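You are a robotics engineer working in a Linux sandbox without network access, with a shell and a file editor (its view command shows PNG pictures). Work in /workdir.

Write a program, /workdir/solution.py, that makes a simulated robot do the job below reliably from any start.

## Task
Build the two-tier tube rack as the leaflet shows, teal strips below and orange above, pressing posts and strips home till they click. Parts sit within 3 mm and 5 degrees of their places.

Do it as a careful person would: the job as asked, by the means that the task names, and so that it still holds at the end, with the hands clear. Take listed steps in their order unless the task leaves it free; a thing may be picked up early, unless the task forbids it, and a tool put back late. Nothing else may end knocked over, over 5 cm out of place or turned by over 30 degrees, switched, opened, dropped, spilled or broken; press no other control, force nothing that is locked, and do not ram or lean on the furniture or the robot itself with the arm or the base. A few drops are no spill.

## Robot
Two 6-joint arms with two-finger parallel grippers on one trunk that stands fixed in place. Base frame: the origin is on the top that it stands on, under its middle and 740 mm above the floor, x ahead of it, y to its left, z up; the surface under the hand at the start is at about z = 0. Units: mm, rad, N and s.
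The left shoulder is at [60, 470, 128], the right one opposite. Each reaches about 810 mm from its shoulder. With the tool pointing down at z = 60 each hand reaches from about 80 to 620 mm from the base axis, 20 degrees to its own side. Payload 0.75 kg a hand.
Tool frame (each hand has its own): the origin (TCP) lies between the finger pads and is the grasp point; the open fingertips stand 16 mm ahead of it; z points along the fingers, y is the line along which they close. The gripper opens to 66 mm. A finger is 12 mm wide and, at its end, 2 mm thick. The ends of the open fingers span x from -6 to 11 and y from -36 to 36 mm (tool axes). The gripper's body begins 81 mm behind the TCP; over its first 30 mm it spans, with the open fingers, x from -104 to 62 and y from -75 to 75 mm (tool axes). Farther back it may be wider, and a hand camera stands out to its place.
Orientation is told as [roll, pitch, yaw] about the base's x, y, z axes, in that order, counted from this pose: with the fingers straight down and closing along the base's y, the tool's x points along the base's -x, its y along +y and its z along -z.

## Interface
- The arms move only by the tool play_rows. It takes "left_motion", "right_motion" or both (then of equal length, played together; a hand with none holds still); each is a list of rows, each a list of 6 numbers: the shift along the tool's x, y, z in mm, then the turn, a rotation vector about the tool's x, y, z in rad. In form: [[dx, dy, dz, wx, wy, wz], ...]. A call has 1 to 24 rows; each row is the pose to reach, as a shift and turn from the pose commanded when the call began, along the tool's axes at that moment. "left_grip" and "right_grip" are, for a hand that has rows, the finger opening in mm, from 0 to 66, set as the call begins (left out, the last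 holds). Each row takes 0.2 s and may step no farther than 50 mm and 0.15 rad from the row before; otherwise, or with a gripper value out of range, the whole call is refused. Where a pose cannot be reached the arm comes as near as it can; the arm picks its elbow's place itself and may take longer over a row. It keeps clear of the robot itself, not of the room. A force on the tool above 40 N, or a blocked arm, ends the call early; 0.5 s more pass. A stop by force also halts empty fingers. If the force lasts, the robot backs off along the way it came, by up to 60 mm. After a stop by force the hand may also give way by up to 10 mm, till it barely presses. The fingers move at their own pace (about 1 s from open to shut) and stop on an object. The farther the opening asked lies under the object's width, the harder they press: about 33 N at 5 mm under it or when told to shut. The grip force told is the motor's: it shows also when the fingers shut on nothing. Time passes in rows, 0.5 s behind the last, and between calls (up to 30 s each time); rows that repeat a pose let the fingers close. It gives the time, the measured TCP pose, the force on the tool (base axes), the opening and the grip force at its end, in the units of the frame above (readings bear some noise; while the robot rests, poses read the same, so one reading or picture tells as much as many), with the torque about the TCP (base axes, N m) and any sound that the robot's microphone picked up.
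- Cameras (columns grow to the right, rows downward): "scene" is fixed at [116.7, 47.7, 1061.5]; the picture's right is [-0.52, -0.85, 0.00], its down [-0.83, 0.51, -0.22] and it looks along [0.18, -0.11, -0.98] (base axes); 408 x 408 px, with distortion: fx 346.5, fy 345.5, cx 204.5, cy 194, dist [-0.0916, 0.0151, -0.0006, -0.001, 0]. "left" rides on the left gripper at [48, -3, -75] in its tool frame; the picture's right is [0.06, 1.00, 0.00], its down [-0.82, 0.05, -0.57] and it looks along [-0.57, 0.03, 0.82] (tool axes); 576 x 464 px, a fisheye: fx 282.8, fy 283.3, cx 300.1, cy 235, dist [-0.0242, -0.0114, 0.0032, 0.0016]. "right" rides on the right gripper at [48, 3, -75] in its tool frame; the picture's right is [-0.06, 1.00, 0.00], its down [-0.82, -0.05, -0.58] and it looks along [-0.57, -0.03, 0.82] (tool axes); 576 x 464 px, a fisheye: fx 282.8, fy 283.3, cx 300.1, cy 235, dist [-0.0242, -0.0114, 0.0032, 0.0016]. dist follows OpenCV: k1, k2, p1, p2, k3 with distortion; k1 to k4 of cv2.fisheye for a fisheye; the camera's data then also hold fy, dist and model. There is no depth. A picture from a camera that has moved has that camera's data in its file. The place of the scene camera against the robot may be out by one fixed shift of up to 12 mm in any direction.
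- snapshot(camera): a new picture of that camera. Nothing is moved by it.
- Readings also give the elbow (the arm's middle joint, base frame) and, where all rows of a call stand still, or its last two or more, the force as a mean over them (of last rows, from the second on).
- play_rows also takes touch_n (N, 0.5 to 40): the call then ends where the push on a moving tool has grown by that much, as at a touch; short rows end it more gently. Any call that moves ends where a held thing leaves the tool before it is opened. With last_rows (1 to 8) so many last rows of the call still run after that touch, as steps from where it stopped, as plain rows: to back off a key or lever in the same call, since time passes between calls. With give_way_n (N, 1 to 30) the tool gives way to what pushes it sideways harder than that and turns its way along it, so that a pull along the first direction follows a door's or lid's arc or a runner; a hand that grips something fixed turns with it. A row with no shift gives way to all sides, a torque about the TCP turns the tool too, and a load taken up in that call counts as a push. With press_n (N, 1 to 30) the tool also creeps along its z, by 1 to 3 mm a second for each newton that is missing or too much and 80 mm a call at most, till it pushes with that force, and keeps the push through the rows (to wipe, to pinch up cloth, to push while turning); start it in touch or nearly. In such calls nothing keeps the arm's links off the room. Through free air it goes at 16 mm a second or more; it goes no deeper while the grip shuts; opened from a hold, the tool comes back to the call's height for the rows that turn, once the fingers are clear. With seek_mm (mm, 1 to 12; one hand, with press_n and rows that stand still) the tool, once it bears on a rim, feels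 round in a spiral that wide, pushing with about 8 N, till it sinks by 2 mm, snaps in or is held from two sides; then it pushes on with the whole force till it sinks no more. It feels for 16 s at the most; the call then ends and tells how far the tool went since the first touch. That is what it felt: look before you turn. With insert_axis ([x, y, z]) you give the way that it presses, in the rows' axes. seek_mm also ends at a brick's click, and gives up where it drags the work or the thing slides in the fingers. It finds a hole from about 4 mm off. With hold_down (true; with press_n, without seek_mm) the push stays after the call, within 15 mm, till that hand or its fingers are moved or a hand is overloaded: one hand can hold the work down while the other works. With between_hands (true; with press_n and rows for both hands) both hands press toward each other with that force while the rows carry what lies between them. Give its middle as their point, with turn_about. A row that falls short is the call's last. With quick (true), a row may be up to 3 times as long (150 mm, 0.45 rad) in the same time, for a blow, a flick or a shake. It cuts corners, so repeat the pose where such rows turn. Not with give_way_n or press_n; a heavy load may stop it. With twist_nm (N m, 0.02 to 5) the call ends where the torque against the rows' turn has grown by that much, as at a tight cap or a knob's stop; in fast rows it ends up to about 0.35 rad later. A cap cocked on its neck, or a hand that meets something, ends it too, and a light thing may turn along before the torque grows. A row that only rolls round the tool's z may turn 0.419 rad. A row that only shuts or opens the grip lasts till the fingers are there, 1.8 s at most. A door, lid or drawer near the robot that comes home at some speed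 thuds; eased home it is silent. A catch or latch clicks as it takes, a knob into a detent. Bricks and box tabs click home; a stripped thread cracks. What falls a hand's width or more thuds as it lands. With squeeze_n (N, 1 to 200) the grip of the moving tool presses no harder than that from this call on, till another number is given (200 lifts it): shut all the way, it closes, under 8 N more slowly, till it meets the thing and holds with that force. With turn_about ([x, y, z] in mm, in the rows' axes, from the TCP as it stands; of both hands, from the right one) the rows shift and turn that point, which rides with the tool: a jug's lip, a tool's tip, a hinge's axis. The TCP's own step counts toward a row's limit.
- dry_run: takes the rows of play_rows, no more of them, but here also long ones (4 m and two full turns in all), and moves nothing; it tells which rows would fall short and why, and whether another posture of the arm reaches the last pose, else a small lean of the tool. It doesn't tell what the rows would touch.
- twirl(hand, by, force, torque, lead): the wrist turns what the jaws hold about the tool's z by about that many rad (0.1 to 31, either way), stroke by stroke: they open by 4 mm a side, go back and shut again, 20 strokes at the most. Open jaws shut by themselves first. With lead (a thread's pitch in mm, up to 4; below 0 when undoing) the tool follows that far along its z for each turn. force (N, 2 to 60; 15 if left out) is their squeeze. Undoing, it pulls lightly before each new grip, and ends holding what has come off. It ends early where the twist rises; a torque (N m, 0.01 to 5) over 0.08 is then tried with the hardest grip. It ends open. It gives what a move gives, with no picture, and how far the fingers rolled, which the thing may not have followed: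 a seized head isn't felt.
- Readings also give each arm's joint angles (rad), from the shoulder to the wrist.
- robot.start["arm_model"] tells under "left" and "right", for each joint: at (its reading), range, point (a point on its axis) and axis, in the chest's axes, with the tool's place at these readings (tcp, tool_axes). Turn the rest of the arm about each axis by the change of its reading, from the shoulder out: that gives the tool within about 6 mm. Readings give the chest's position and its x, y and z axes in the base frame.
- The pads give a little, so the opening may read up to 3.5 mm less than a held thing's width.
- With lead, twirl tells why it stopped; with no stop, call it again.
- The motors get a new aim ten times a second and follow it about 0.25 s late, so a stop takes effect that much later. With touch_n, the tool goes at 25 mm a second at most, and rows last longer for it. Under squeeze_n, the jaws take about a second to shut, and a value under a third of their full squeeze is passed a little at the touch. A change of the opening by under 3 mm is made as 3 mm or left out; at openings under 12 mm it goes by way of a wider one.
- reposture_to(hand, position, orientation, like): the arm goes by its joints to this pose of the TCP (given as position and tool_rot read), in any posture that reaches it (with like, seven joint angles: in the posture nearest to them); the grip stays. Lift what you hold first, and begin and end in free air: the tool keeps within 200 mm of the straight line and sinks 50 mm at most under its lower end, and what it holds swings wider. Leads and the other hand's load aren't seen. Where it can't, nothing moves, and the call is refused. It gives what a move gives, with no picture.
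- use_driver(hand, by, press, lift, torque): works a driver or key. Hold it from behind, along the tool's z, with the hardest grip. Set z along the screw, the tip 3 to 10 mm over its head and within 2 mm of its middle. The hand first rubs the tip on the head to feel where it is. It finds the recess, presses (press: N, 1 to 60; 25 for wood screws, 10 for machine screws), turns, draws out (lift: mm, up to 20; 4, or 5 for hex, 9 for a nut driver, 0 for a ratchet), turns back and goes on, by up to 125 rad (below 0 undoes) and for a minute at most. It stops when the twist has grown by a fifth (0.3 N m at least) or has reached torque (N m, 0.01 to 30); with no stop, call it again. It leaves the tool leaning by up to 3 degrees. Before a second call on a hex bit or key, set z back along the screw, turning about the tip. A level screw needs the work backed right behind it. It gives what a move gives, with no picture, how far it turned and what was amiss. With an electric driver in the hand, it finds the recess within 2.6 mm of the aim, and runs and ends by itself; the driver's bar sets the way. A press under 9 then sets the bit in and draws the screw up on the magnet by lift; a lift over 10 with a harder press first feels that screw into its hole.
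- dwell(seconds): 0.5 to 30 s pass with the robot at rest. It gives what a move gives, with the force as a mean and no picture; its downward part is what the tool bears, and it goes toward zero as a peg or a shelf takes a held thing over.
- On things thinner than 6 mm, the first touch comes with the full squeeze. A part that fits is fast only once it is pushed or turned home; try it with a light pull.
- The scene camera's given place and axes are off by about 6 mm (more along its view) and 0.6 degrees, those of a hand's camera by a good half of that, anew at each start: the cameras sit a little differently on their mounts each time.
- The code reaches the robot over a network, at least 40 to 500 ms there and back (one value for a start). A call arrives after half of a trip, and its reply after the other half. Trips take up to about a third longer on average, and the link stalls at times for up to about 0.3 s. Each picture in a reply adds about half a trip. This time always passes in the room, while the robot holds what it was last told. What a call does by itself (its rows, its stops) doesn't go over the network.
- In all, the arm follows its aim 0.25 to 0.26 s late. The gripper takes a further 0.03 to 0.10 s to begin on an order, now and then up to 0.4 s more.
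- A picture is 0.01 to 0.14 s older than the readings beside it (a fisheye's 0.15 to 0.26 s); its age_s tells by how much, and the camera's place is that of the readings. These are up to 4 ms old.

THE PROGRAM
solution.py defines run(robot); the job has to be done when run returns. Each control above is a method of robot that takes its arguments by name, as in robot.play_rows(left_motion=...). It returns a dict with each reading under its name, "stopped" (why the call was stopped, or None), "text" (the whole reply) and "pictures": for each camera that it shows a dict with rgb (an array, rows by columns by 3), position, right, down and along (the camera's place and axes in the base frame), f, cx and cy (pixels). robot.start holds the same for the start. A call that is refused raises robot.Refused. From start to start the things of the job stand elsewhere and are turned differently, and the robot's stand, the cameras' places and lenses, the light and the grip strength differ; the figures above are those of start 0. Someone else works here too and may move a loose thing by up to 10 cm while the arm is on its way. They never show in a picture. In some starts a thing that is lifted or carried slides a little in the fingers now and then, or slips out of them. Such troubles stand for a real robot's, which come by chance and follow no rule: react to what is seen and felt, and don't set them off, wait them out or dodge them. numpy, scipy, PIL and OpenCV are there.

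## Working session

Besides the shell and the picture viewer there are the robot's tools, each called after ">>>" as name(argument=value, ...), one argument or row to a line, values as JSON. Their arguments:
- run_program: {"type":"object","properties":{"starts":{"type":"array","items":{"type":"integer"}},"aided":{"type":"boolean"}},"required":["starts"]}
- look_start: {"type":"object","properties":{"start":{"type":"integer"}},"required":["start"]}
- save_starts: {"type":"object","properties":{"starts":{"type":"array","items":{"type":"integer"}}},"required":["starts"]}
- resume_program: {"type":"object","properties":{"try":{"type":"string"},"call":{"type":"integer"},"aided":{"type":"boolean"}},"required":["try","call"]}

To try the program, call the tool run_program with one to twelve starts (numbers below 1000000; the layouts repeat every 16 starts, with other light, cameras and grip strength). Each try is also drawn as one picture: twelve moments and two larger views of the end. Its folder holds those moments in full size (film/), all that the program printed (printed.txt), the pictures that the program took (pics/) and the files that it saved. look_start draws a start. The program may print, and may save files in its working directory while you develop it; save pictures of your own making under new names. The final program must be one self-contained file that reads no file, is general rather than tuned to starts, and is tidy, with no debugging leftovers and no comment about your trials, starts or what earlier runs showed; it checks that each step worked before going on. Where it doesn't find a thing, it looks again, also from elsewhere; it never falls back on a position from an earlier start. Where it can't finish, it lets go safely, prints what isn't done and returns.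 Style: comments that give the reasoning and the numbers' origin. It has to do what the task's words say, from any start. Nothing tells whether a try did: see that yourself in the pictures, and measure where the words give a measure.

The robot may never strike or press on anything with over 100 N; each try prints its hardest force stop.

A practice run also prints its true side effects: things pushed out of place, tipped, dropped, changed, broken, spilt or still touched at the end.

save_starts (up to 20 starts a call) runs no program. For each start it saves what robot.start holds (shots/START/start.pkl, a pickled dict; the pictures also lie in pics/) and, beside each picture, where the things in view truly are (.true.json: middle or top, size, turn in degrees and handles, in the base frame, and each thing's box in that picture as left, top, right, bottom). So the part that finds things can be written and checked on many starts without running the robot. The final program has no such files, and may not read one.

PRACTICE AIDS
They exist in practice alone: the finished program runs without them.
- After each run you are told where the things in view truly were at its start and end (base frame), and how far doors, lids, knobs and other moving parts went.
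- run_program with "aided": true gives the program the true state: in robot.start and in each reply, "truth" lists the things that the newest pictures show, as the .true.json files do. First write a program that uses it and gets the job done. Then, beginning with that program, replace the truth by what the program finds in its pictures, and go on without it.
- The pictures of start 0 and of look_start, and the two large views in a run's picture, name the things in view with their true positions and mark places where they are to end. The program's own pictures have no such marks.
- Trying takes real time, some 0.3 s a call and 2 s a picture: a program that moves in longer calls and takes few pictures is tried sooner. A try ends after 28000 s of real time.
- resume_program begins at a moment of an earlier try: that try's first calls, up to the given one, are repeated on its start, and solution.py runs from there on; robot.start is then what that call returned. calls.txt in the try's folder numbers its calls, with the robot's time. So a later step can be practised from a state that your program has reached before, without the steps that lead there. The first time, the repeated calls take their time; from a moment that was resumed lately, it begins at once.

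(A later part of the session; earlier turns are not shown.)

```bash
cd /workdir && sed -n 200,350p src/d_arm.py; cat src/e_find.py | head -200
```

```text
        while self.elbow_room(q) < 0 and q[1] < ARM_KINK:
            q = q + [0, 0.01, -0.01, 0, 0, 0]
        return q

    def slack(self, q):
        """How far the joints are from the nearest end of their ranges, or from the wall, in rad."""
        return np.minimum(np.minimum(q - JOINT_LOW, JOINT_HIGH - q).min(-1), self.elbow_room(q) / 100)

    def take_command(self):
        """Rows count from the commanded pose, which no reading tells; a move to a stated pose makes it known."""
        for rise in (0, 15, 40):        # it is refused close to the robot's own body
            self.command = np.clip(self.joints(shifted(self.true_pose(), rise * Z)) - self.play[:, 0], COMMAND_LOW, COMMAND_HIGH)
            T = tool_at(self.shoulder, self.command)
            try:
                return self.note(self.robot.reposture_to(
                    hand=self.side, position=T[:3, 3].tolist(), like=list(self.reply[self.side + "_joint angles"]),
                    orientation=Rotation.from_matrix(T[:3, :3] @ DOWN).as_euler("xyz").tolist()))
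            except self.robot.Refused:
                self.command = self.q - self.play[:, 0]

    def send(self, commands, grip=None, **options):
        """Plays commanded joint angles as rows, split where a row would be too long. False if they fell short."""
        way, last = [], self.command
        for q in np.clip(commands, COMMAND_LOW, COMMAND_HIGH):
            way += list(self.in_rows(last, q, 46, 0.14))
            last = q
        if grip is not None:
            options[self.side + "_grip"] = float(grip)
        for first in range(0, len(way), 24):
            chunk, start, before = way[first:first + 24], tool_at(self.shoulder, self.command), self.q
            options[self.side + "_motion"] = [step_to(start, tool_at(self.shoulder, q)).tolist() for q in chunk]
            self.note(self.robot.play_rows(**options))
            self.calibration.travelled(self.side, np.abs(self.q - before) @ [400, 500, 400, 150, 200, 150])
            self.command = chunk[-1]
            if self.reply["stopped"]:
                self.command = self.q.copy()
                raise Setback(self.reply["stopped"])
            if self.load and self.opening < 5:
                raise Setback("the part has slipped out of the fingers")
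            if "out of reach" in self.reply["text"]:
                self.take_command()
                return False
        return True

    def follow(self, targets, grip=None, hold=0, free=True, **options):
        """Leads the readings through the targets. A joint that hardly has to move is left to its friction."""
        commands, before, last = [], self.q, self.q
        for q in targets:
            self.direction = np.sign(q - last) * (np.abs(q - last) > 0.0008)
            last = np.where(self.direction != 0, q, last)
            commands.append(last - self.play[:, 0] + self.direction * self.play[:, 1])
        done = self.send(commands + commands[-1:] * hold, grip, **options)
        if done and free:
            self.learn_play(self.direction != 0, self.q - before)
        return done

    def learn_play(self, driven, moved):
        for j in np.flatnonzero(driven):
            # The sag goes with the posture. A joint that stuck shows only that its friction is at least the lag.
            self.play_cov[j, 0, 0] += min(0.02 * np.abs(moved[[1, 2, j]]).sum(), 0.006) ** 2 + 0.0007 ** 2
            stuck = 0.0015 * (abs(moved[j]) < 0.0007)
            h = np.array([1, -self.direction[j]])
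            gain = self.play_cov[j] @ h / (h @ self.play_cov[j] @ h + 0.0013 ** 2)
            self.play[j] += gain * (self.q[j] - self.command[j] - stuck * self.direction[j] - h @ self.play[j])
            self.play_cov[j] -= np.outer(gain, h @ self.play_cov[j])

    def in_rows(self, start, goal, shift, turn):
        """Joint angles up to the goal, all turning evenly, in as few rows as keep within this shift and turn."""
        for count in range(1, 120):
            way = np.linspace(start, goal, count + 1)
            poses = [tool_at(self.shoulder, q) for q in way]
            steps = (step_to(a, b) for a, b in zip(poses, poses[1:]))
            if all(np.linalg.norm(s[:3]) < shift and np.linalg.norm(s[3:]) < turn for s in steps):
                break
        return way[1:]

    def swing_way(self, start, goal):
        return [self.off_wall(q) for q in self.in_rows(start, goal, 42, 0.13)]

    def line(self, T, pace=25.0, **options):
        """Straight to a true pose, by `pace` mm a row."""
        start = self.true_pose()
        step = step_to(start, T)
        count = int(max(np.linalg.norm(step[:3]), 300 * np.linalg.norm(step[3:])) / pace) + 1
        return self.follow([self.joints(between(start, T, (i + 1) / count)) for i in range(count)], **options)

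    def settle(self, T, points, tolerance, tries=5, most_force=np.inf):
        """Corrects till the given points of the tool's frame are within tolerance (per base axis) of their aims."""
        for attempt in range(tries + 1):
            miss = apply(T, points) - apply(self.true_pose(), points)
            if np.linalg.norm(miss / tolerance, axis=1).max() < 1:
                return True
            if attempt == tries or self.force[2] > most_force or not self.line(T, hold=1):
                return False

    def poised(self, q):
        """The command that leaves the joints at these readings, the shoulder just about to move down."""
        return q - self.play[:, 0] + SHOULDER * self.play[1, 1]

    def rates(self, point):
        """How a point (base axes) that the tool carries moves with each joint."""
        return jacobian(self.shoulder, self.q + self.calibration.offsets(self.side), point)[:3]

    def sink(self, point, most):
        """Lowers a point (base axes) till it meets something, by `most` mm at the most.

        The shoulder moves alone: were the other joints driven too, they would push the hand aside once it is
        stopped. A step is about 3 mm, and a touch ends with a push of 3 to 8 N.
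        """
        rest, drop = self.q, -self.rates(point)[2]
        for count in range(1, int(most / drop[1] / SINK_STEP) + 2):
            before = self.q
            self.send([self.poised(rest) + SHOULDER * SINK_STEP * count] * 2)
            say("        sink", round(drop @ (self.q - before), 1), round(drop[1] * SINK_STEP, 1), self.force[2])
            # The first step may be spent on taking up the friction.
            if count > 1 and drop @ (self.q - before) < 0.4 * drop[1] * SINK_STEP or self.clicked:
                return

    def press(self, point, home, most, deepest):
        """Presses a point of the tool's frame straight down, harder and harder up to `most` N, and eases off again.

        It ends at a click, or where the point gives way: `deepest` mm under its home, or 10 mm aside. Gives how far
        from its home the point was then. The joints are springs: each is commanded past its reading by its share
        of the load, so the hand stays put.
        """
        rest, give = self.poised(self.q), -self.rates(home)[2] / self.STIFFNESS
        for force in range(8, most + 1, 4):
            self.send(rest + np.outer([force - 2, force, force], give))
            off = apply(self.true_pose(), point) - home
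            say("      press", force, off, self.force, self.clicked)
            if self.clicked or np.linalg.norm(self.force) > 33 or off[2] < -deepest or np.abs(off[:2]).max() > 10:
                break
        self.send(rest + np.outer(np.linspace(force, 0, 4)[1:], give))
        say("      eased", self.force, self.clicked, self.opening)
        return off

    def grip(self, opening, rows=1, **options):
        return self.send([self.command] * rows, opening, **options)

    def snapshot(self):
        data = self.robot.snapshot(camera=self.side)["pictures"][self.side]
        if self.mount_support < 0.85 and not self.load:
            self.find_fingers(Picture(data))
        return Shot(data, self)

    def find_fingers(self, picture):
        """The camera sits several mm off its stated place; the picture that shows the fingers best tells by how much."""
        body = Body(fingers(self.opening), inverse(self.read_mount), spread(4, 4, 4, 0.005, 0.005, 0.005), carried=True)
        align(picture, np.eye(4), np.zeros((6, 6)), [body], searches=3)
        if body.support > self.mount_support:
            self.mount, self.mount_support = inverse(body.place), body.support


# ---------------------------------------------------------------- finding things on the table

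CELL = 2.0      # mm a pixel in a plan view
GROUND = np.stack(np.meshgrid(np.arange(-60, 760, CELL), np.arange(-780, 560, CELL), indexing="ij"), -1)


class Shot(Picture):
    """A hand camera's picture with its fingers masked; the arm's calibration gives `camera` and `cov`."""

    def __init__(self, data, arm):
        super().__init__(data)
        self.arm, self.q = arm, arm.q
        self.mask = finger_mask(self, arm.mount, arm.opening)
        self.locate()

    def locate(self):
        self.camera = self.arm.true_pose(self.q) @ self.arm.mount
        self.cov, self.white = self.arm.calibration.camera_cov(self.arm, self.q, False), self.arm.white

    def laid_out(self, points):
        """What it shows at a grid of points: log brightness, log red/green, log blue/green, and 1 where that holds."""
        uv = self.pixels(apply(inverse(self.camera), points))
        r, g, b = np.moveaxis(np.log(self.colours(uv, self.rgb.astype(np.float32)) + 8), -1, 0)
        r += 0.2 * ramp(r - np.log(263), -0.06, -0.01) * ramp(r - b, 0.3, 0.6)       # a burnt-out red is redder than it reads
        valid = self.inside(uv) & (self.colours(uv, self.mask) == 0)
        return np.dstack([(r + g + b) / 3, r - g - self.white[0], b - g - self.white[1], valid]).astype(np.float32)

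    def shows(self, points):
        uv = self.pixels(apply(inverse(self.camera), points))
        return self.inside(uv, 8) & (self.colours(uv[None], self.mask)[0] == 0)

    def range_of(self, place):
        return np.linalg.norm(place[:3, 3] - self.camera[:3, 3])


class SceneShot(Shot):
    """A picture of the fixed camera, whose stated place is off by some 12 mm and 0.6 degrees."""

    def __init__(self, data):
        Picture.__init__(self, data)
        self.camera, self.cov = self.place, spread(10, 10, 12, 0.01, 0.01, 0.01)
        self.mask, self.white = np.zeros((self.height, self.width), np.uint8), np.zeros(2)


class PlanView:
    """A picture laid out on a level plane."""

    def __init__(self, shot, height):
        self.height = height
        image = shot.laid_out(np.dstack([GROUND, np.full(GROUND.shape[:2], float(height))]))
        # Beyond 55 degrees from the vertical, things hide each other and a pixel covers several mm.
        image[..., 3] *= np.linalg.norm(GROUND - shot.camera[:2, 3], axis=-1) < 1.43 * (shot.camera[2, 3] - height)
        left, top, columns, rows = cv2.boundingRect(image[..., 3].astype(np.uint8))
        self.crop = np.s_[top:top + max(rows, 1), left:left + max(columns, 1)]
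        self.image, self.corner = image[self.crop].copy(), GROUND[top, left]

    def turned(self, angle):
        """The view resampled with its rows running along `angle`, and the map from (row, column) to base x, y."""
        axes = np.array([[-np.sin(angle), np.cos(angle)], [np.cos(angle), np.sin(angle)]]).T
        size = np.ceil(np.abs(axes.T) @ self.image.shape[:2]).astype(int) + 2
        shift = np.array(self.image.shape[:2]) / 2 - axes @ size / 2
        warp = np.column_stack([axes, shift])[::-1][:, [1, 0, 2]]
        image = cv2.warpAffine(self.image, warp, tuple(size[::-1].tolist()),
                               flags=cv2.INTER_LINEAR | cv2.WARP_INVERSE_MAP)
        return image, np.column_stack([CELL * axes, self.corner + CELL * shift])


def box_mean(image, along, across):
    return cv2.blur(image, (int(along / CELL) | 1, int(across / CELL) | 1), borderType=cv2.BORDER_CONSTANT)


def both_sides(image, distance, axis=0):
    return np.roll(image, int(distance / CELL), axis), np.roll(image, -int(distance / CELL), axis)


def ramp(x, low, high):
    return np.clip((x - low) / (high - low), 0, 1)


def best_peaks(score, to_base, angle, least):
    rows, columns = np.nonzero((score > least) & (score == cv2.dilate(score, np.ones((9, 31), np.uint8))))
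    return [(score[r, c], to_base @ [r, c, 1], angle) for r, c in zip(rows, columns)]


def find_plates(view):
    """Places where a bright plate lies between two dark rails, the likeliest first."""
    found = []
    for angle in np.arange(0, np.pi, np.pi / 36):
        image, to_base = view.turned(angle)
        valid = (image[..., 3] > 0.99).astype(np.float32)

        def level(along, across):
            seen = box_mean(valid, along, across)
            return np.where(seen > 0.3, box_mean(image[..., 0] * valid, along, across) / (seen + 1e-6), np.nan)

        rails = np.fmax(*both_sides(level(16, 170), RAIL_X, 1))
        rims = np.fmin(*both_sides(level(150, 24), 86))
        beyond = np.fmax(*both_sides(level(150, 20), 122))
        middle = level(150, 150)
        score = np.minimum(middle, rims) - rails + 1.5 * np.minimum(rims - beyond, 0.5)
        found += best_peaks(np.nan_to_num(score).astype(np.float32), to_base, angle, 0.5)
    return [pose((*xy, 0), rot_z(angle)) for _, xy, angle in sorted(found, key=lambda f: -f[0])]


def coloured(image, kind):
    """How much each pixel has the colour of a strip or of a rail, from 0 to 1."""
    light, red, blue = np.moveaxis(image[..., :3], -1, 0)
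    if kind == "rail":
        return ramp(np.percentile(light, 60) - light, 0.2, 0.5) * ramp(red + blue, -0.12, -0.02)
    return ramp(red + 0.3 * blue, 0.2, 0.32) if kind == "orange strip" else ramp(-red, 0.35, 0.55)


def bar_evidence(image, kind):
    """How much each pixel looks like the middle line of such a part lying along the rows, from 0 to 1.

    Against the white plate, the table has red/green -0.06 and blue/green -0.07, wood 0.25 and -0.5,
    steel 0 and 0.04, orange 0.55 and -0.3 to -0.7; teal has red/green -0.6; a rail is half as bright as the table.
    """
    core = box_mean(image, 10, 6)
    light, red, blue = core[..., 0], core[..., 1], core[..., 2]
    if kind in RODS:
        # Against each side, steel is bluer, or less green, or not as coloured, or grey and of another brightness.
        sides = [np.max([ramp(bluer, 0.02, 0.07), ramp(bluer + redder, 0.03, 0.08) * ramp(bluer, -0.03, 0),
                         ramp(np.abs(redder), 0.12, 0.25), ramp(np.abs(lighter), 0.15, 0.35) * ramp(blue, -0.03, 0.01)], axis=0)
                 for lighter, redder, bluer, _ in (np.moveaxis(core - side, -1, 0) for side in both_sides(core, 12))]
        around = np.minimum(*both_sides(light, 22))
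        return (np.minimum(*sides) * ramp(blue, -0.18, -0.08) * ramp(np.abs(red), 0.25, 0.12)
                * ramp(light - around, -0.6, -0.35))
    if kind == "rail":
        wide = box_mean(image[..., 0], 14, 18)
        return ramp(np.minimum(*both_sides(light, 22)) - wide, 0.15, 0.5) * ramp(np.abs(red), 0.25, 0.12)
    return box_mean(coloured(image, kind), 2, 18) - np.minimum(*both_sides(box_mean(coloured(image, kind), 2, 6), 20))


def bar_scores(image, kind):
    """For a part with its middle at each pixel: the share of its length that shows, and the share that is in view."""
    valid = (box_mean(image[..., 3], 10, 26) > 0.99).astype(np.float32)
    evidence, length = bar_evidence(image, kind) * valid, LENGTH[kind]
    overrun = np.maximum(*both_sides(box_mean(evidence, 24, 2), length / 2 + 16, 1))
    return (box_mean(1.3 * evidence - 0.3 * valid, length, 6) - 0.2 * overrun).astype(np.float32), box_mean(valid, length, 6)


def find_bars(view, kinds):
    """Parts lying flat: (score, kind, place)."""
    found = []
    for angle in np.arange(0, np.pi, np.pi / 60):
        image, to_base = view.turned(angle)
        for kind in kinds:
            for value, xy, _ in best_peaks(bar_scores(image, kind)[0], to_base, angle, 0.33):
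                found.append((value, kind, pose((*xy, view.height if kind in RODS else 0), rot_z(angle))))
    return found


def trace_bar(shot, kind, place, along, across):
    """The best place for a lying part within so many mm of this one, and the share of it that shows there."""
    x, y = np.meshgrid(np.arange(-220, 220.1, CELL), np.arange(-60, 60.1, CELL))
    score, in_view = bar_scores(shot.laid_out(apply(place, np.dstack([x, y, 0 * x + 8 * (kind not in RODS)]))), kind)
    near = (np.abs(x) <= along) & (np.abs(y) <= across)
    best = np.unravel_index(np.where(near, score - 2e-4 * np.hypot(x, y), -1).argmax(), x.shape)
    return place @ pose((x[best], y[best], 0)), score[best] / max(in_view[best], 0.2)


def match_outlines(shot, kind, place):
    """For each way in which a strip or rail may rest near this place: the area (mm2) by which its outline covers more of
    its colour than of the ground, and the place where it does so. A rail's lit side may be as bright as the table, and
    its shadow as dark as the rest of it; so each of its edge points that is found counts as 30 mm2 more."""
    x, y = np.meshgrid(np.arange(-125, 126.0), np.arange(-50, 51.0))
    ground = np.dstack([x, y, 0 * x])
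    turns = [place @ pose(rotation=rot_z(angle)) for angle in np.radians(np.arange(-4, 4.1, 1))]
    images = [shot.laid_out(apply(turn, ground)) for turn in turns]
    images = [(2 * coloured(image, kind) - 1) * (image[..., 3] > 0.99) for image in images]
    found = []
    for _, way, _ in resting_ways(kind, place):
        shape, local = PIECES[kind][0]
        eye, points = (apply(inverse(way @ local), p) for p in (shot.camera[:3, 3], apply(place, ground[12:-12, 12:-12])))
        outline = np.isfinite(shape.hits(eye, (points - eye).reshape(-1, 3), 0)).reshape(points.shape[:2])
        areas = np.array([cv2.matchTemplate(image.astype(np.float32), outline.astype(np.float32), cv2.TM_CCORR) for image in images])
        turn, row, column = np.unravel_index(areas.argmax(), areas.shape)
        best, edges = turns[turn] @ pose((column - 12, row - 12, 0)), 0
        if kind == "rail":
            body = Body([(shape, inverse(place) @ way @ local)], best, spread(4, 4, 1.2, 0.02, 0.01, 0.03))
            align(shot, shot.camera, np.zeros((6, 6)), [body], shot.mask, 3)
            edges = body.evidence
        found.append((areas.max() + 30 * edges, best))
    return found


def trace_rod(shot, place, length, along, across):
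    """Looks for a lying rod within so many mm of a place. Gives the share of it that shows, and measurements:
    (a point of it, a direction, how far the point has to move that way, the doubt of that), in the place's axes."""
    eye = apply(inverse(place), shot.camera[:3, 3])
    up = unit(eye * [0, 1, 1])
    side, half = np.cross(up, X), length / 2

    # Its middle is the straight line with the most evidence; lines are told by their offsets at the two ends.
    x, y = np.meshgrid(np.arange(10 - half, half - 9, CELL), np.arange(-50, 50.1, CELL))
    image = shot.laid_out(apply(place, x[..., None] * X + y[..., None] * side))
    valid = (box_mean(image[..., 3], 2, 26) > 0.99).astype(np.float32)
```

```bash
cd /workdir && sed -n 201,400p src/e_find.py
```

```text
    evidence = cv2.GaussianBlur(bar_evidence(image, "tube") * valid, (1, 7), 1, sigmaY=1.0)
    lines = grid_of(*[np.arange(-across, across + 0.1, 0.5)] * 2)
    rows = (lines @ [0.5 - x[0] / length, 0.5 + x[0] / length] + 50) / CELL
    at = np.dstack([np.broadcast_to(np.arange(x.shape[1]), rows.shape), rows])
    best = (shot.colours(at, evidence).mean(1) - 1e-4 * (lines ** 2).sum(1)).argmax()
    found, measured = shot.colours(at[best], evidence), []
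    for k, offset in zip((-1, 1), lines[best]):
        mine = found * (k * x[0] > 0)
        if mine.sum() > 6:
            middle = mine @ x[0] / mine.sum()
            measured.append((middle * X, side, np.interp(middle, [-half, half], lines[best]), 1.2))

        # Along a rod only the grain changes, so its end is the first change on the way out that is well above that.
        s, t = np.meshgrid(np.arange(half - along - 20, half + along + 3, 0.5), np.linspace(-4.2, 4.2, 9))
        skin = k * s[..., None] * X + (t + offset)[..., None] * side + np.sqrt(TUBE_RADIUS ** 2 - t * t)[..., None] * up
        image = cv2.GaussianBlur(shot.laid_out(apply(place, skin)), (0, 1), 2.5)
        # The mean of roots plays down a change in the narrow highlight alone.
        change = np.sqrt(np.linalg.norm(np.gradient(image, axis=1) * [1, 0, 4, 0], axis=2)).mean(0) ** 2
        peaks = np.r_[False, (change[1:-1] > change[:-2]) & (change[1:-1] >= change[2:]), False] & (s[0] > half - along)
        strength = peaks * ramp(change / max(np.median(change[:60]), 0.002), 2.5, 6)
        lead = strength - np.r_[0, np.maximum.accumulate(strength)[:-1]]
        end = lead.argmax()
        if lead[end] > 0.2 and image[:, end, 3].min() > 0.99:
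            slant = (eye[0] - k * half) / (eye @ up - TUBE_RADIUS)
            measured.append((k * half * X, X - slant * up, k * (s[0, end] - half), 0.7))
    return found.sum() / max(shot.colours(at[best], valid).sum(), 20), measured


def fit_rod(shot, place, cov, length, along, across):
    """Joins a rod's measurements with what was known: its place, covariance, the share that shows, and the ends seen."""
    step = np.zeros(6)
    for _ in range(2):
        share, measured = trace_rod(shot, nudged(place, step), length, along, across)
        moves = np.array([np.r_[way, np.cross(point, way)] / doubt for point, way, _, doubt in measured]).reshape(-1, 6)
        misses = np.array([by / doubt for _, _, by, doubt in measured]) + moves @ step
        likely = misses ** 2 < 4 ** 2 * (np.diag(moves @ cov @ moves.T) + 1)
        moves, misses = moves[likely], misses[likely]
        gain = cov @ moves.T @ np.linalg.inv(moves @ cov @ moves.T + np.eye(len(moves)))
        step = gain @ misses
    say("      rod", len(measured), likely.sum(), np.array([m[2] for m in measured]))
    return nudged(place, step), cov - gain @ moves @ cov, share, np.count_nonzero(moves[:, 0])


def pocket_filled(shot, seat, k):
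    """Whether a tube's end lies in its pocket; None if that is hidden.

    In its pocket it is about twice as bright as the rail, and lower than the rail's top, which stays dark all round.
    Anywhere else it covers some of the back wall or of a rib, or leaves the pocket dark.
    """
    top = RAIL_TOP - POCKET_FLOOR - TUBE_RADIUS
    wall, ribs, tube = [shot.laid_out(apply(seat, (grid_of(x, y, [z]) * [k, 1, 1]).reshape(len(y), -1, 3))) for x, y, z in (
        (np.arange(111, 115.1, 0.5), [-3, 0, 3], top), ([99, 103, 107], [-12, -9.5, 9.5, 12], top),
        ([100, 103, 106], np.linspace(-3, 3, 5), 5.5))]
    if min(image[..., 3].min() for image in (wall, ribs, tube)) < 0.99:
        return None
    rail = np.median(ribs[..., 0])
    covered = max(wall[..., 0].min(1).max(), np.median(ribs[..., 0], 1).max())
    return bool(covered - rail < 0.55 and tube[..., 0].mean() - rail > -0.1)


class Change:
    """What differs between two pictures from the same place."""

    def __init__(self, before, after):
        self.shots, self.camera = (before, after), after.camera

    def leave_out(self, points, radius):
        shot = self.shots[0]
        points = apply(inverse(shot.camera), points)
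        points = points[points[:, 2] > radius]
        for uv, size in zip(np.rint(shot.pixels(points)).astype(int).tolist(), shot.focal[0] * radius / points[:, 2]):
            cv2.circle(shot.mask, uv, int(size), 1, -1)

    def laid_out(self, points):
        """As for a picture; but the first value tells how surely something has changed, from 0 to 1."""
        before, after = (shot.laid_out(points) for shot in self.shots)
        valid = before[..., 3] * after[..., 3]
        # The grain is about even in the root of the brightness, where it comes to 0.2 at most.
        step = np.exp(np.maximum(before, after)[..., :1] / 2) / 2 * (after - before)
        change = np.linalg.norm(cv2.GaussianBlur(step[..., :3], (0, 0), 1), axis=-1)
        return np.dstack([ramp(change, 0.4, 1.6) * valid, step[..., 1:3], valid]).astype(np.float32)


def find_newcomer(changes, length):
    """The place of a bar that has turned up, or None. The first change, seen from above, gives the plane in which it
    lies; the others, seen from the sides, its height at each end."""
    view, eye, found = PlanView(changes[0], 10), changes[0].camera[:3, 3], []
    for angle in np.arange(0, np.pi, np.pi / 120):
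        image, to_base = view.turned(angle)
        core = box_mean(image[..., 0], 0.9 * length, 10)
        found += best_peaks(core - 0.5 * np.mean(both_sides(core, 24), 0), to_base, angle, 0.45)
    if not found:
        return None
    score, xy, angle = max(found, key=lambda f: f[0])
    # It may look longer, for being high, or shorter, for lying aslant: so its middle is that of all that has changed.
    along = np.arange(-0.7, 0.7, 0.01) * length
    ground = apply(pose((*xy, 10), rot_z(angle)), grid_of(along, np.arange(-12, 12.1, CELL), [0]).reshape(13, -1, 3))
    weights = np.minimum(changes[0].laid_out(ground)[..., 0], 0.7)
    middle = np.average(ground.reshape(-1, 3), 0, weights.ravel())
    line = middle + np.outer(np.linspace(-0.45, 0.45, 49) * length, rot_z(angle)[:, 0])

    heights = np.arange(0, 180, CELL)
    plane = line + (eye - line) * ((heights - 10) / (eye[2] - 10))[:, None, None]
    votes = cv2.GaussianBlur(sum(change.laid_out(plane)[..., 0] for change in changes[1:]), (0, 0), 1.5)
    ends = grid_of(*[np.arange(2, len(heights), 0.5)] * 2)
    at = np.dstack(np.broadcast_arrays(np.arange(49), np.linspace(*ends.T, 49, axis=1)))
    fits = changes[0].shots[0].colours(at, votes).mean(1) - 0.002 * ends.sum(1)     # where nothing shows, it lies low
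    a, b = (line[i] + (eye - line[i]) * (CELL * row - 10) / (eye[2] - 10) for i, row in zip((0, -1), ends[fits.argmax()]))
    say("  newcomer", round(score, 2), round(fits.max(), 2), a, b)
    return pose((a + b) / 2, rot_z(np.arctan2(*(b - a)[1::-1])) @ rot_y(-np.arcsin(unit(b - a)[2])))


BLOCK_PITCH = 46.0      # between the holes of the wooden block that holds the posts


def find_post_tops(shots):
    """Standing posts: a dark hole at a post's height that several pictures agree on, the more so in a row of four."""
    votes, views = np.zeros(GROUND.shape[:2]), np.zeros(GROUND.shape[:2])
    for shot in shots:
        view = PlanView(shot, POST_FOOT + POST_LENGTH)
        light, size = view.image[..., 0], cv2.getStructuringElement(cv2.MORPH_ELLIPSE, (9, 9))
        hole = cv2.morphologyEx(cv2.GaussianBlur(light, (0, 0), 1.0), cv2.MORPH_BLACKHAT, size)
        valid = cv2.erode(view.image[..., 3], size, borderValue=0)
        votes[view.crop] += valid * cv2.GaussianBlur(cv2.dilate(ramp(hole, 0.15, 0.7), np.ones((3, 3))), (0, 0), 0.7)
        views[view.crop] += valid
    score = (votes / (views + 1.2)).astype(np.float32)
    peaks = (score > 0.25) & (score == cv2.dilate(score, np.ones((13, 13), np.uint8)))
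    angles = np.radians(np.arange(180.0))
    steps = BLOCK_PITCH * np.arange(-3, 4)[:, None, None] * np.column_stack([np.cos(angles), np.sin(angles)])
    near, found = cv2.dilate(score, np.ones((3, 3))), []
    for value, xy in zip(score[peaks], GROUND[peaks]):
        row = near[tuple(cells_of(xy + steps).T)]
        mates = max(row[:, first:first + 4].sum(1).max() for first in range(4)) - row[0, 3]
        found.append((value + mates / 3, "post", standing_at(*xy)))
    return found


class Thing(Body):
    """A loose part, one in the rack (placed in the rack's axes), or a held one (in the tool's)."""

    def __init__(self, kind, place, cov=None, held=False):
        super().__init__(PIECES[kind], place, cov)
        self.kind, self.length = kind, LENGTH[kind]
        self.misses = 0.0       # for each grasp, a cost for the times that it has failed
        self.source = None      # where it was before it was taken
        self.fallen = False     # whether it may have tumbled
        self.perched = False    # whether it has fallen on something; then its place is that of its middle line
        self.ends = 0           # how often an end of a lying rod has shown where it should
        if kind == "post" and self.standing and not held:
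            self.pieces, self.place = STANDING_POST, standing_at(*place[:2, 3])

    @property
    def standing(self):
        return abs(self.place[2, 0]) > 0.8

    def line(self, count=2):
        return apply(self.place, np.outer(np.linspace(-0.5, 0.5, count), X * self.length))

    def doubt(self, scale=1.0):
        """How far off a place from a plan view may be: strips and rails lie flat, rods may lie on other things."""
        if self.standing:       # in the block; its ring tells little about its height
            return spread(0.5, 3 * scale, 3 * scale, 0, 0.01, 0.01)
        if self.kind in RODS:
            return spread(8 * scale, 4 * scale, 5 * scale, 0, 0.035 * scale, 0.03 * scale)
        return spread(5 * scale, 4 * scale, 1, 0.01, 0.01, 0.04 * scale)

    def overlaps(self, other, gap):
        """Whether a good part of this thing lies within `gap` of the other's middle line."""
        points = apply(inverse(other.place), self.line(9))
        off = np.hypot(np.maximum(np.abs(points[:, 0]) - other.length / 2, 0),
                       np.hypot(points[:, 1], points[:, 2] * other.standing))
        if self.standing:
            off = np.linalg.norm((self.line(9) - other.place[:3, 3])[:, :2], axis=1)
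        return (off < gap).mean() > 0.4

    def best_shots(self, shots):
        """Up to four pictures that show the most of it from the closest."""
        shares = [shot.shows(self.line(7)).mean() / shot.range_of(self.place) for shot in shots]
        return [shots[i] for i in np.argsort(shares)[::-1][:4] if shares[i] > 0.5 * max(shares)]

    def fit(self, shots):
        """Refines the pose picture by picture; gives the share of its edges that were found."""
        seen = found = 0
        for shot in self.best_shots(shots):
            self.cov = align(shot, shot.camera, shot.cov, [self], shot.mask)[1][6:12, 6:12]
            seen, found = seen + self.seen, found + self.seen * self.support
        self.seen, self.support = seen, found / max(seen, 1)
        return self.support

    def trace(self, shots):
        """A lying rod's flanks mirror the table, so its ends tell its height better than its edges do."""
        self.cov = self.doubt(1.5)
        for shot in self.best_shots(shots):
            cov = self.cov + spread(1.5, 1.5, 1, 0, 0.005, 0.005)
            self.place, self.cov = fit_rod(shot, self.place, cov, self.length, 25, 10)[:2]
```

```bash
cd /workdir && cat src/f_plan.py
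```

```text
# ---------------------------------------------------------------- keeping clear

def disc(radius):
    return cv2.getStructuringElement(cv2.MORPH_ELLIPSE, (2 * int(radius / CELL) + 1,) * 2)


def cells_of(points):
    return np.clip(np.rint((points[..., :2] - GROUND[0, 0]) / CELL).astype(int), 0, np.array(GROUND.shape[:2]) - 1)


def paint(heights, a, b, half):
    """Raises the heights within `half` of the line from a to b to that line."""
    a, b = np.asarray(a, float), np.asarray(b, float)
    low, high = cells_of(np.minimum(a, b) - half), cells_of(np.maximum(a, b) + half) + 1
    window = np.s_[low[0]:high[0], low[1]:high[1]]
    offset, along = GROUND[window] - a[:2], (b - a)[:2]
    share = np.clip(offset @ along / (along @ along + 1e-6), 0, 1)
    near = np.linalg.norm(offset - share[..., None] * along, axis=-1) <= half
    heights[window] = np.maximum(heights[window], near * (a[2] + share * (b[2] - a[2])))


def paint_thing(heights, kind, place):
    half = LENGTH[kind] / 2
    if abs(place[2, 0]) > 0.8:
        top = apply(place, np.sign(place[2, 0]) * half * X)
        paint(heights, top, top, 7)
    elif kind in RODS:
        paint(heights, *apply(place, [(-half, 0, 0), (half, 0, 0)]) + 5 * Z, 5.5)
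    else:
        low = (half - 9, 9.5, RAIL_TOP) if kind == "rail" else (half - 9, 9.5, 8.1)
        high = (PIN_Y, 3, 34) if kind == "rail" else (23, 5, 13.7)
        for x, width, top in (low, high):
            paint(heights, *apply(place, [(-x, 0, top), (x, 0, top)]), width)


def furniture(views):
    """The heights of walls, leaflet and the robot's own feet, and where wood (cradles, post block) stands."""
    bare, wood, seen = np.zeros((3,) + GROUND.shape[:2], np.float32)
    for view in views:
        _, red, blue, valid = np.moveaxis(cv2.blur(view.image, (5, 5)), -1, 0)
        valid = valid > 0.99
        bare[view.crop] += valid & ((red + blue < -0.06) & (red - blue < 0.2) | (red > 0.45))   # or an orange strip
        wood[view.crop] += valid & (red > 0.1) & (blue < -0.25) & (red < 0.45)
        seen[view.crop] += valid
    bare = cv2.morphologyEx((bare > 0.3 * seen).astype(np.uint8), cv2.MORPH_OPEN, disc(8))
    bare = cv2.morphologyEx(bare, cv2.MORPH_CLOSE, disc(16)) > 0
    wood = cv2.morphologyEx((wood > 0.45 * seen).astype(np.uint8), cv2.MORPH_OPEN, disc(6))
    x, y = np.moveaxis(GROUND, -1, 0)
    # Where the green table ends ahead, a leaflet leans back; where it ends at a side, something tall stands.
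    last_x = np.where(bare, x, 520).max(0, initial=520)
    heights = np.clip(1.6 * (x - last_x), 0, 300).astype(np.float32)
    heights[y < np.where(bare, y, -570).min(1, keepdims=True, initial=-570)] = 600
    heights[(y > 530) & (x > 250)] = 350
    paint(heights, (0, 0, 600), (-60, 0, 600), 50)      # the pole between the arms
    for side in SIGN:
        foot = shoulder_of(side) * [1, 1, 0]
        paint(heights, foot + 14 * Z, foot + 14 * Z, 108)
        paint(heights, foot + 85 * Z, foot + 85 * Z, 100)
        paint(heights, foot + 170 * Z, foot + 170 * Z - 60 * X, 62)
    return heights, cv2.morphologyEx(wood, cv2.MORPH_CLOSE, disc(10)) > 0


class Relief:
    """The heights of all that stands on the table, widened by 2, 8 and 20 mm. Going straight up is always free."""

    def __init__(self, heights):
        self.levels = [cv2.dilate(heights, disc(radius)) for radius in (2, 8, 20)]

    def depths(self, points):
        """For each set of points, how far its deepest one is under each of the three reliefs."""
        at = cells_of(points)
        at = at[..., 0] * GROUND.shape[1] + at[..., 1]
        return [np.maximum(level.ravel()[at] - np.maximum(points[..., 2], 0), 0).max(-1) for level in self.levels]

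    def cost(self, points):
        touch, close, near = self.depths(points)
        return (6 * np.minimum(touch / 2, 1) + 0.3 * np.minimum(touch, 60) + 2 * np.minimum(close / 8, 1)
                + np.minimum(near / 20, 1) + 1.5 * np.maximum(0.5 - points[..., 2].min(-1), 0))


def hand_points(opening):
    """Points on the hand, in tool axes, as one hand's camera shows the other. The fingers flare backward."""
    back = np.array([0, 4, 9, 16, 26, 38, 52, 66.0])[:, None]
    parts = [np.hstack([x + dx * back, k * (opening / 2 + y + dy * back), TIP - back])
             for k in (1, -1) for x, dx in ((-1.6, -0.41), (3.3, -0.05), (8.3, 0.31)) for y, dy in ((0, 0.1), (1.7, 0.42))]
    return np.concatenate(parts + [
        grid_of([-19, -6, 8, 21], np.linspace(-75, 75, 12), [-81]),     # the crossbar that the fingers slide on
        grid_of([-19, 21], np.linspace(-75, 75, 7), [-103]),
        grid_of([-36, 38], [-20, 0, 20], [-85, -135]),
        grid_of([-104, -90, -76, -62], [-25, -8, 8, 25], [-107]),       # the housing opposite the camera
        grid_of([-110], [-25, 0, 25], [-130]),
        grid_of([48, 66], [-12, 0, 12], [-66, -88]),                    # the camera
        grid_of([-32, 0, 32], [-34, 34], [-160, -200])])


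def arm_points(arm, tools, q, carried):
    """Points carried by the tool, with some under the forearm, for a stack of tool poses and their readings."""
    elbow = arm.shoulder + UPPER_ARM * pointing(q[:, 0], q[:, 1])
    along = pointing(q[:, 0], q[:, 1] + q[:, 2])
    forearm = elbow[:, None] + np.linspace(100, FOREARM, 7)[:, None] * along[:, None] - 42 * Z
    return np.concatenate([apply(tools, carried), forearm], 1)


def strain(arm, q):
    slack = arm.slack(q)
    return np.where(slack > 0, 3 * np.maximum(1 - slack / 0.2, 0) ** 2, np.inf)


def foot_room(arm, q, carried):
    """The robot keeps its hand, as the readings place it, out of a cylinder round the arm's foot (sized by dry runs)."""
    hands = Rotation.from_euler("ZY", np.c_[q[:, 0], q[:, 1] + q[:, 2]]) * Rotation.from_euler("ZYZ", q[:, 3:])
    wrists = UPPER_ARM * pointing(q[:, 0], q[:, 1]) + FOREARM * pointing(q[:, 0], q[:, 1] + q[:, 2])
    x, y, z = np.moveaxis(wrists[:, None] + (carried + HAND * Z) @ hands.inv().as_matrix(), -1, 0)
    return np.maximum(np.hypot(x, y) - 112, z + arm.shoulder[2] - 87).min(1)


def pose_costs(arm, tools, opening, relief, lift):
    """For tool poses that must be reached from `lift` above: a cost for lack of room and for joints near their ends."""
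    q, hand = arm.joints(tools), hand_points(opening)
    cost = np.maximum(strain(arm, q), strain(arm, arm.joints(shifted(tools, lift * Z))))
    ok = np.isfinite(cost)
    if ok.any():
        cost[ok] += relief.cost(arm_points(arm, tools[ok], q[ok], hand))
    folded = ok & (q[:, 2] > 2)
    if folded.any():
        cost[folded] += 0.06 * np.maximum(18 - foot_room(arm, q[folded], hand), 0) ** 2
    return cost


# ---------------------------------------------------------------- choosing a grasp

LIFT = 45.0     # straight up by this much frees a part from the block, the cradle or the rack


def grasp(tilt, along, depth, height=0.0):
    """The tool in a part's axes: leaning by `tilt`, the fingers' middle line meets (along, 0, height) `depth` behind the tips."""
    R = rot_y(-tilt) @ DOWN
    return pose((along, 0, height) - R @ [3.3, 0, TIP - depth], R)


def post_grasps():
    """A standing post is held near its top, the hand leaning to the side on which the camera still looks down at
    the rack. At about 29 degrees the camera would look along the post and not see its lower end."""
    for lean, depth in grid_of(np.radians([-12, 0, 10, 18, 39, 46, 54, 62]), [3.5, 9]):
        yield grasp(np.pi / 2 - lean, 20 - POST_LENGTH / 2, depth), ((lean - 0.15) / 0.5) ** 2 + 3 * (depth < 5), 12, 26, True


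def bar_grasps(kind):
    """Beyond 40 degrees of lean, the gripper's body would meet the table."""
    for tilt in np.radians([0, 10, -10, 20, -20, 30, -30, 40, -40]):
        corner = 5 * abs(np.sin(tilt))      # a leaning fingertip's lower corner is this far under its middle
        lean = (tilt / (0.5 if kind == "tube" else 0.4)) ** 2
        if kind == "tube":
            for along, (under, shallow) in product((0, 20, -20, 40, -40, 65, -65), ((9, 0), (5.2, 0.5), (3.8, 2))):
                yield grasp(tilt, along, (under - corner) / np.cos(tilt)), lean + (along / 32) ** 2 + shallow, 12, 24, True
        elif kind == "rail":    # by the solid part under its pockets
            for along, turn in product((0, 14, -14, 28, -28, 50, -50, 68, -68), (0, np.pi)):
                yield (pose(rotation=rot_z(turn)) @ grasp(tilt, along, 0, 3 + corner), lean + min((along / 14) ** 2, 5),
                       19.9, 33, abs(along) < 30)
        else:
            # By the rib, with an opening of less than the whole width: the tips come to rest on the shoulders beside it.
            for along in (0, 10, -10, 18, -18):
                yield grasp(tilt, along, 0, 8.7 + corner), lean + (along / 14) ** 2, 11.2, 16.5, True
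            # Where there is no room for that: by the ends of the rib, or by a flat end of the strip.
            yield pose(rotation=rot_z(np.pi / 2)) @ grasp(tilt, 0, 0, 8.7 + corner), lean + 3, 55.6, 66, False
            for along in (45, -45, 64, -64):
                yield grasp(tilt, along, 0, 3 + corner), lean + 4, 19.9, 33, False


class Grasps:
    """The ways to hold a kind of part: the tool's poses in its axes; what speaks against each (leaning, holding off
    the middle, holding shallowly); the width held and the opening on the way there; and whether the hold is firm
    enough to seat the part, or only serves to lay it elsewhere."""

    def __init__(self, kind):
        ways = post_grasps() if kind == "post" else bar_grasps(kind)
        self.poses, self.dislike, self.widths, self.openings, self.firm = map(np.array, zip(*ways))


def turns_for(kind):
    """The turns that leave a part as it is, and what speaks against holding it so."""
    ends = [np.eye(3)] if kind == "rail" else [np.eye(3), rot_z(np.pi)]
    rolls = {"tube": np.radians([0, 9, -9, 18, -18, 27, -27]), "post": np.arange(24) * np.pi / 12}.get(kind, [0.0])
    return (np.array([pose(rotation=rot_x(roll) @ end) for end in ends for roll in rolls]),
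            np.array([(roll / 0.25) ** 2 * (kind == "tube") for _ in ends for roll in rolls]))


GRASPS = {kind: Grasps(kind) for kind in PIECES}
TURNS = {kind: turns_for(kind) for kind in PIECES}


def upright(kind, place):
    """A part's place; a lying rod's is rolled so that its z points up."""
    along = place[:3, 0]
    if kind not in RODS or abs(along[2]) > 0.8:
        return place
    across = unit(np.cross(Z, along))
    return pose(place[:3, 3], np.column_stack([along, across, np.cross(along, across)]))


def holds(arms, kind, place, relief, seated=False):
    """For each arm, and each grasp of a part at this place, the best of the part's equal poses: (costs, poses)."""
    (turns, dislike), grasps = TURNS[kind], GRASPS[kind]
    places, found = upright(kind, place) @ turns, {}
    for arm in arms:
        costs = np.full((len(grasps.poses), len(turns)), np.inf)
        for opening in set(grasps.openings):
            group = (grasps.openings == opening) & (grasps.firm | (not seated))
            if group.any():
                tools = (places[None] @ grasps.poses[group, None]).reshape(-1, 4, 4)
                costs[group] = pose_costs(arm, tools, opening, relief, LIFT).reshape(-1, len(turns)) + dislike
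        found[arm] = costs.min(1), places[costs.argmin(1)]
    return found


class Plan:
    """The best way to move a part, given the holds at both ends: the arm, the grasp, and the part's two poses."""

    def __init__(self, thing, starts, ends, seat=None):
        grasps = GRASPS[thing.kind]
        costs = {arm: starts[arm][0] + ends[arm][0] + grasps.dislike + thing.misses for arm in starts}
        self.arm = min(costs, key=lambda arm: costs[arm].min())
        i = costs[self.arm].argmin()
        self.thing, self.ends, self.seat, self.cost = thing, ends, seat, costs[self.arm][i]
        self.grasp, self.source, self.target = grasps.poses[i], starts[self.arm][1][i], ends[self.arm][1][i]
        self.width, self.opening = grasps.widths[i], grasps.openings[i]


def grasps_across(length):
    """Grasps for a bar that rests on any side, the fingertips reaching down to its x axis; and what speaks against them."""
    ways = grid_of(np.linspace(-0.27, 0.27, 7) * length, [0, 0.3, -0.3, 0.6, -0.6], [0, np.pi])
    return (np.array([pose(rotation=rot_z(turn)) @ grasp(tilt, along, 0, 5 * abs(np.sin(tilt))) for along, tilt, turn in ways]),
            (ways / [0.15 * length, 0.5, np.inf]) ** 2 @ np.ones(3))


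class Tipping:
    """The ways to turn a part over its lower edge on the side k. A strip is pushed there by its upper side, with the fingers
    shut and leaning back, for they flare. A rail would only slide: it is pinched by a pin, and the hand turns with it."""

    def __init__(self, kind, k, corners):
        self.pinched, side = kind == "rail", corners[:, 1].max()
        pivot = k * (k * corners[corners[:, 2] < 0.5, 1]).max() * Y
        if self.pinched:
            touches, self.opening, sweep = [(x, -k * (side + 3.5), 4.5) for x in (PIN_Y, -PIN_Y)], 28, 1.2
            hands = [rot_x(k * lean) @ rot_z(turn) @ DOWN for lean in (0.5, 0.35, 0.65) for turn in (np.pi / 2, -np.pi / 2)]
        else:
            height = corners[:, 2].max() - 4.5
            touches, self.opening, sweep = [(0, -k * side, height)], 0, np.arctan2(side + k * pivot[1], height) + 0.45
            hands = [rot_x(k * lean) @ rot_z(turn) @ DOWN for lean in (0.4, 0.2, 0) for turn in (0, np.pi)]
        steps = [(-8 * k * Y, np.eye(3))] + [(2.5 * self.pinched * angle * Z, rot_x(-k * angle)) for angle in np.linspace(0, sweep, 8)]
        self.ways = np.array([[pose(pivot + shift + turn @ (touch - pivot), turn @ R if self.pinched else R) @ pose(-FINGERTIPS[0])
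                               for shift, turn in steps] for R in hands for touch in touches])
        self.landing = pivot + (10 if self.pinched else 7) * k * Y

    def best(self, arm, place, relief):
        """The cost and the tool's poses of the best way, with the part at this place; the first ones are preferred."""
        costs = pose_costs(arm, place @ self.ways.reshape(-1, 4, 4), self.opening, relief, 20).reshape(len(self.ways), -1).max(1)
        way = (costs + np.linspace(0, 1, len(costs))).argmin()
        return costs[way], place @ self.ways[way]


# ---------------------------------------------------------------- ways and viewpoints

def raised(arm, q, by):
    """Readings with the tool higher by so much; where the arm is too short for that, it draws the hand in."""
    T = shifted(arm.true_pose(q), by * Z)
    inward = unit((arm.shoulder - T[:3, 3]) * [1, 1, 0])
    readings = arm.joints(np.array([shifted(T, inward * d) for d in np.arange(0, 200, 4)]))
    return arm.off_wall(np.clip(readings[np.argmax(readings[:, 2] > JOINT_LOW[2])], JOINT_LOW, JOINT_HIGH))


def way_to(arm, goal, relief, carried):
    """Readings that lead up, across and down to the goal, no higher than is needed to stay well clear."""
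    def swept(way):
        return arm_points(arm, np.array([arm.true_pose(q) for q in way]), np.array(way), carried)

    ends = arm.q, goal
    lows = swept(ends)[..., 2].min(1)
    # A longer way also keeps above any lying part (34 mm), for it may have been moved.
    floor = 44 if np.linalg.norm(step_to(*map(arm.true_pose, ends))[:3]) > 120 else 14
    best = None
    for level in np.arange(min(lows), 330, 20):
        up, down = [[raised(arm, q, h) for h in np.linspace(0, level - low, int((level - low) / 30) + 2)]
                    if level > low else [q] for q, low in zip(ends, lows)]
        count = int(np.abs(up[-1] - down[-1]) @ [30, 30, 25, 10, 12, 8]) + 2
        points = swept([arm.off_wall(q) for q in np.linspace(up[-1], down[-1], count)])
        # Near a wall the ends themselves are within the margin; no height helps there.
        _, close, near = relief.depths(points - 14 * Z)
        risk = (close.max() + np.where(near < 150, near, 0).max() + max(floor - points[..., 2].min(), 0)
                + relief.depths(swept(up + down))[0].max())
        if best is None or risk < best[0] - 1:
            # The arm trails its command, so it is given a row's time to reach each corner.
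            best = risk, up[1:] + up[1:][-1:] + arm.swing_way(up[-1], down[-1]) + down[1:][-1:] + down[-2::-1]
        if risk == 0:
            break
    return best[1]


def vantage(arm, points, near, relief, carried, opening, rng, distance, aim):
    """Readings close to `near` at which the camera shows most of the points; each call draws other candidates.

    It is to look along `aim`, the more strictly the longer that is.
    """
    count = 3000
    turns = Rotation.from_rotvec(rng.normal(size=(count, 3)) * rng.uniform(0.02, 0.5, (count, 1))).as_matrix()
    tools = np.tile(np.eye(4), (count, 1, 1))
    tools[:, :3, :3] = turns @ arm.true_pose(near)[:3, :3]
    # The camera sees from 12 degrees on its own side of the tool's z to 25 on the other, and on between the fingers.
    sight = unit(np.column_stack([rng.uniform(-0.7, 0.1, count), rng.normal(0, 0.12, count), np.ones(count)]))
    ranges = distance * rng.uniform(0.8, 1.7, count)
    tools[:, :3, 3] = points.mean(0) - np.einsum("nij,nj->ni", tools[:, :3, :3], sight * ranges[:, None] + arm.mount[:3, 3])
    q = arm.joints(tools)
    ok = arm.slack(q) > 0.02
    if not ok.any():
        return None
    tools, q, ranges = tools[ok], q[ok], ranges[ok]
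    cameras = tools @ arm.mount
    rays = points - cameras[:, None, :3, 3]
    uv = arm.lens.pixels(rays @ cameras[:, :3, :3])
    shown = arm.lens.inside(uv, 22) & (arm.lens.colours(uv, finger_mask(arm.lens, arm.mount, opening - 6)) == 0)
    cost = (14 * (1 - shown.mean(1)) + np.abs(q - near) @ [3, 2, 2, 2.5, 2.5, 1.5] + 2 * ranges / distance + 0.3 * strain(arm, q)
            - unit(rays.mean(1)) @ aim + 5 * relief.cost(arm_points(arm, tools, q, carried) - 22 * Z))
    return q[cost.argmin()]
```

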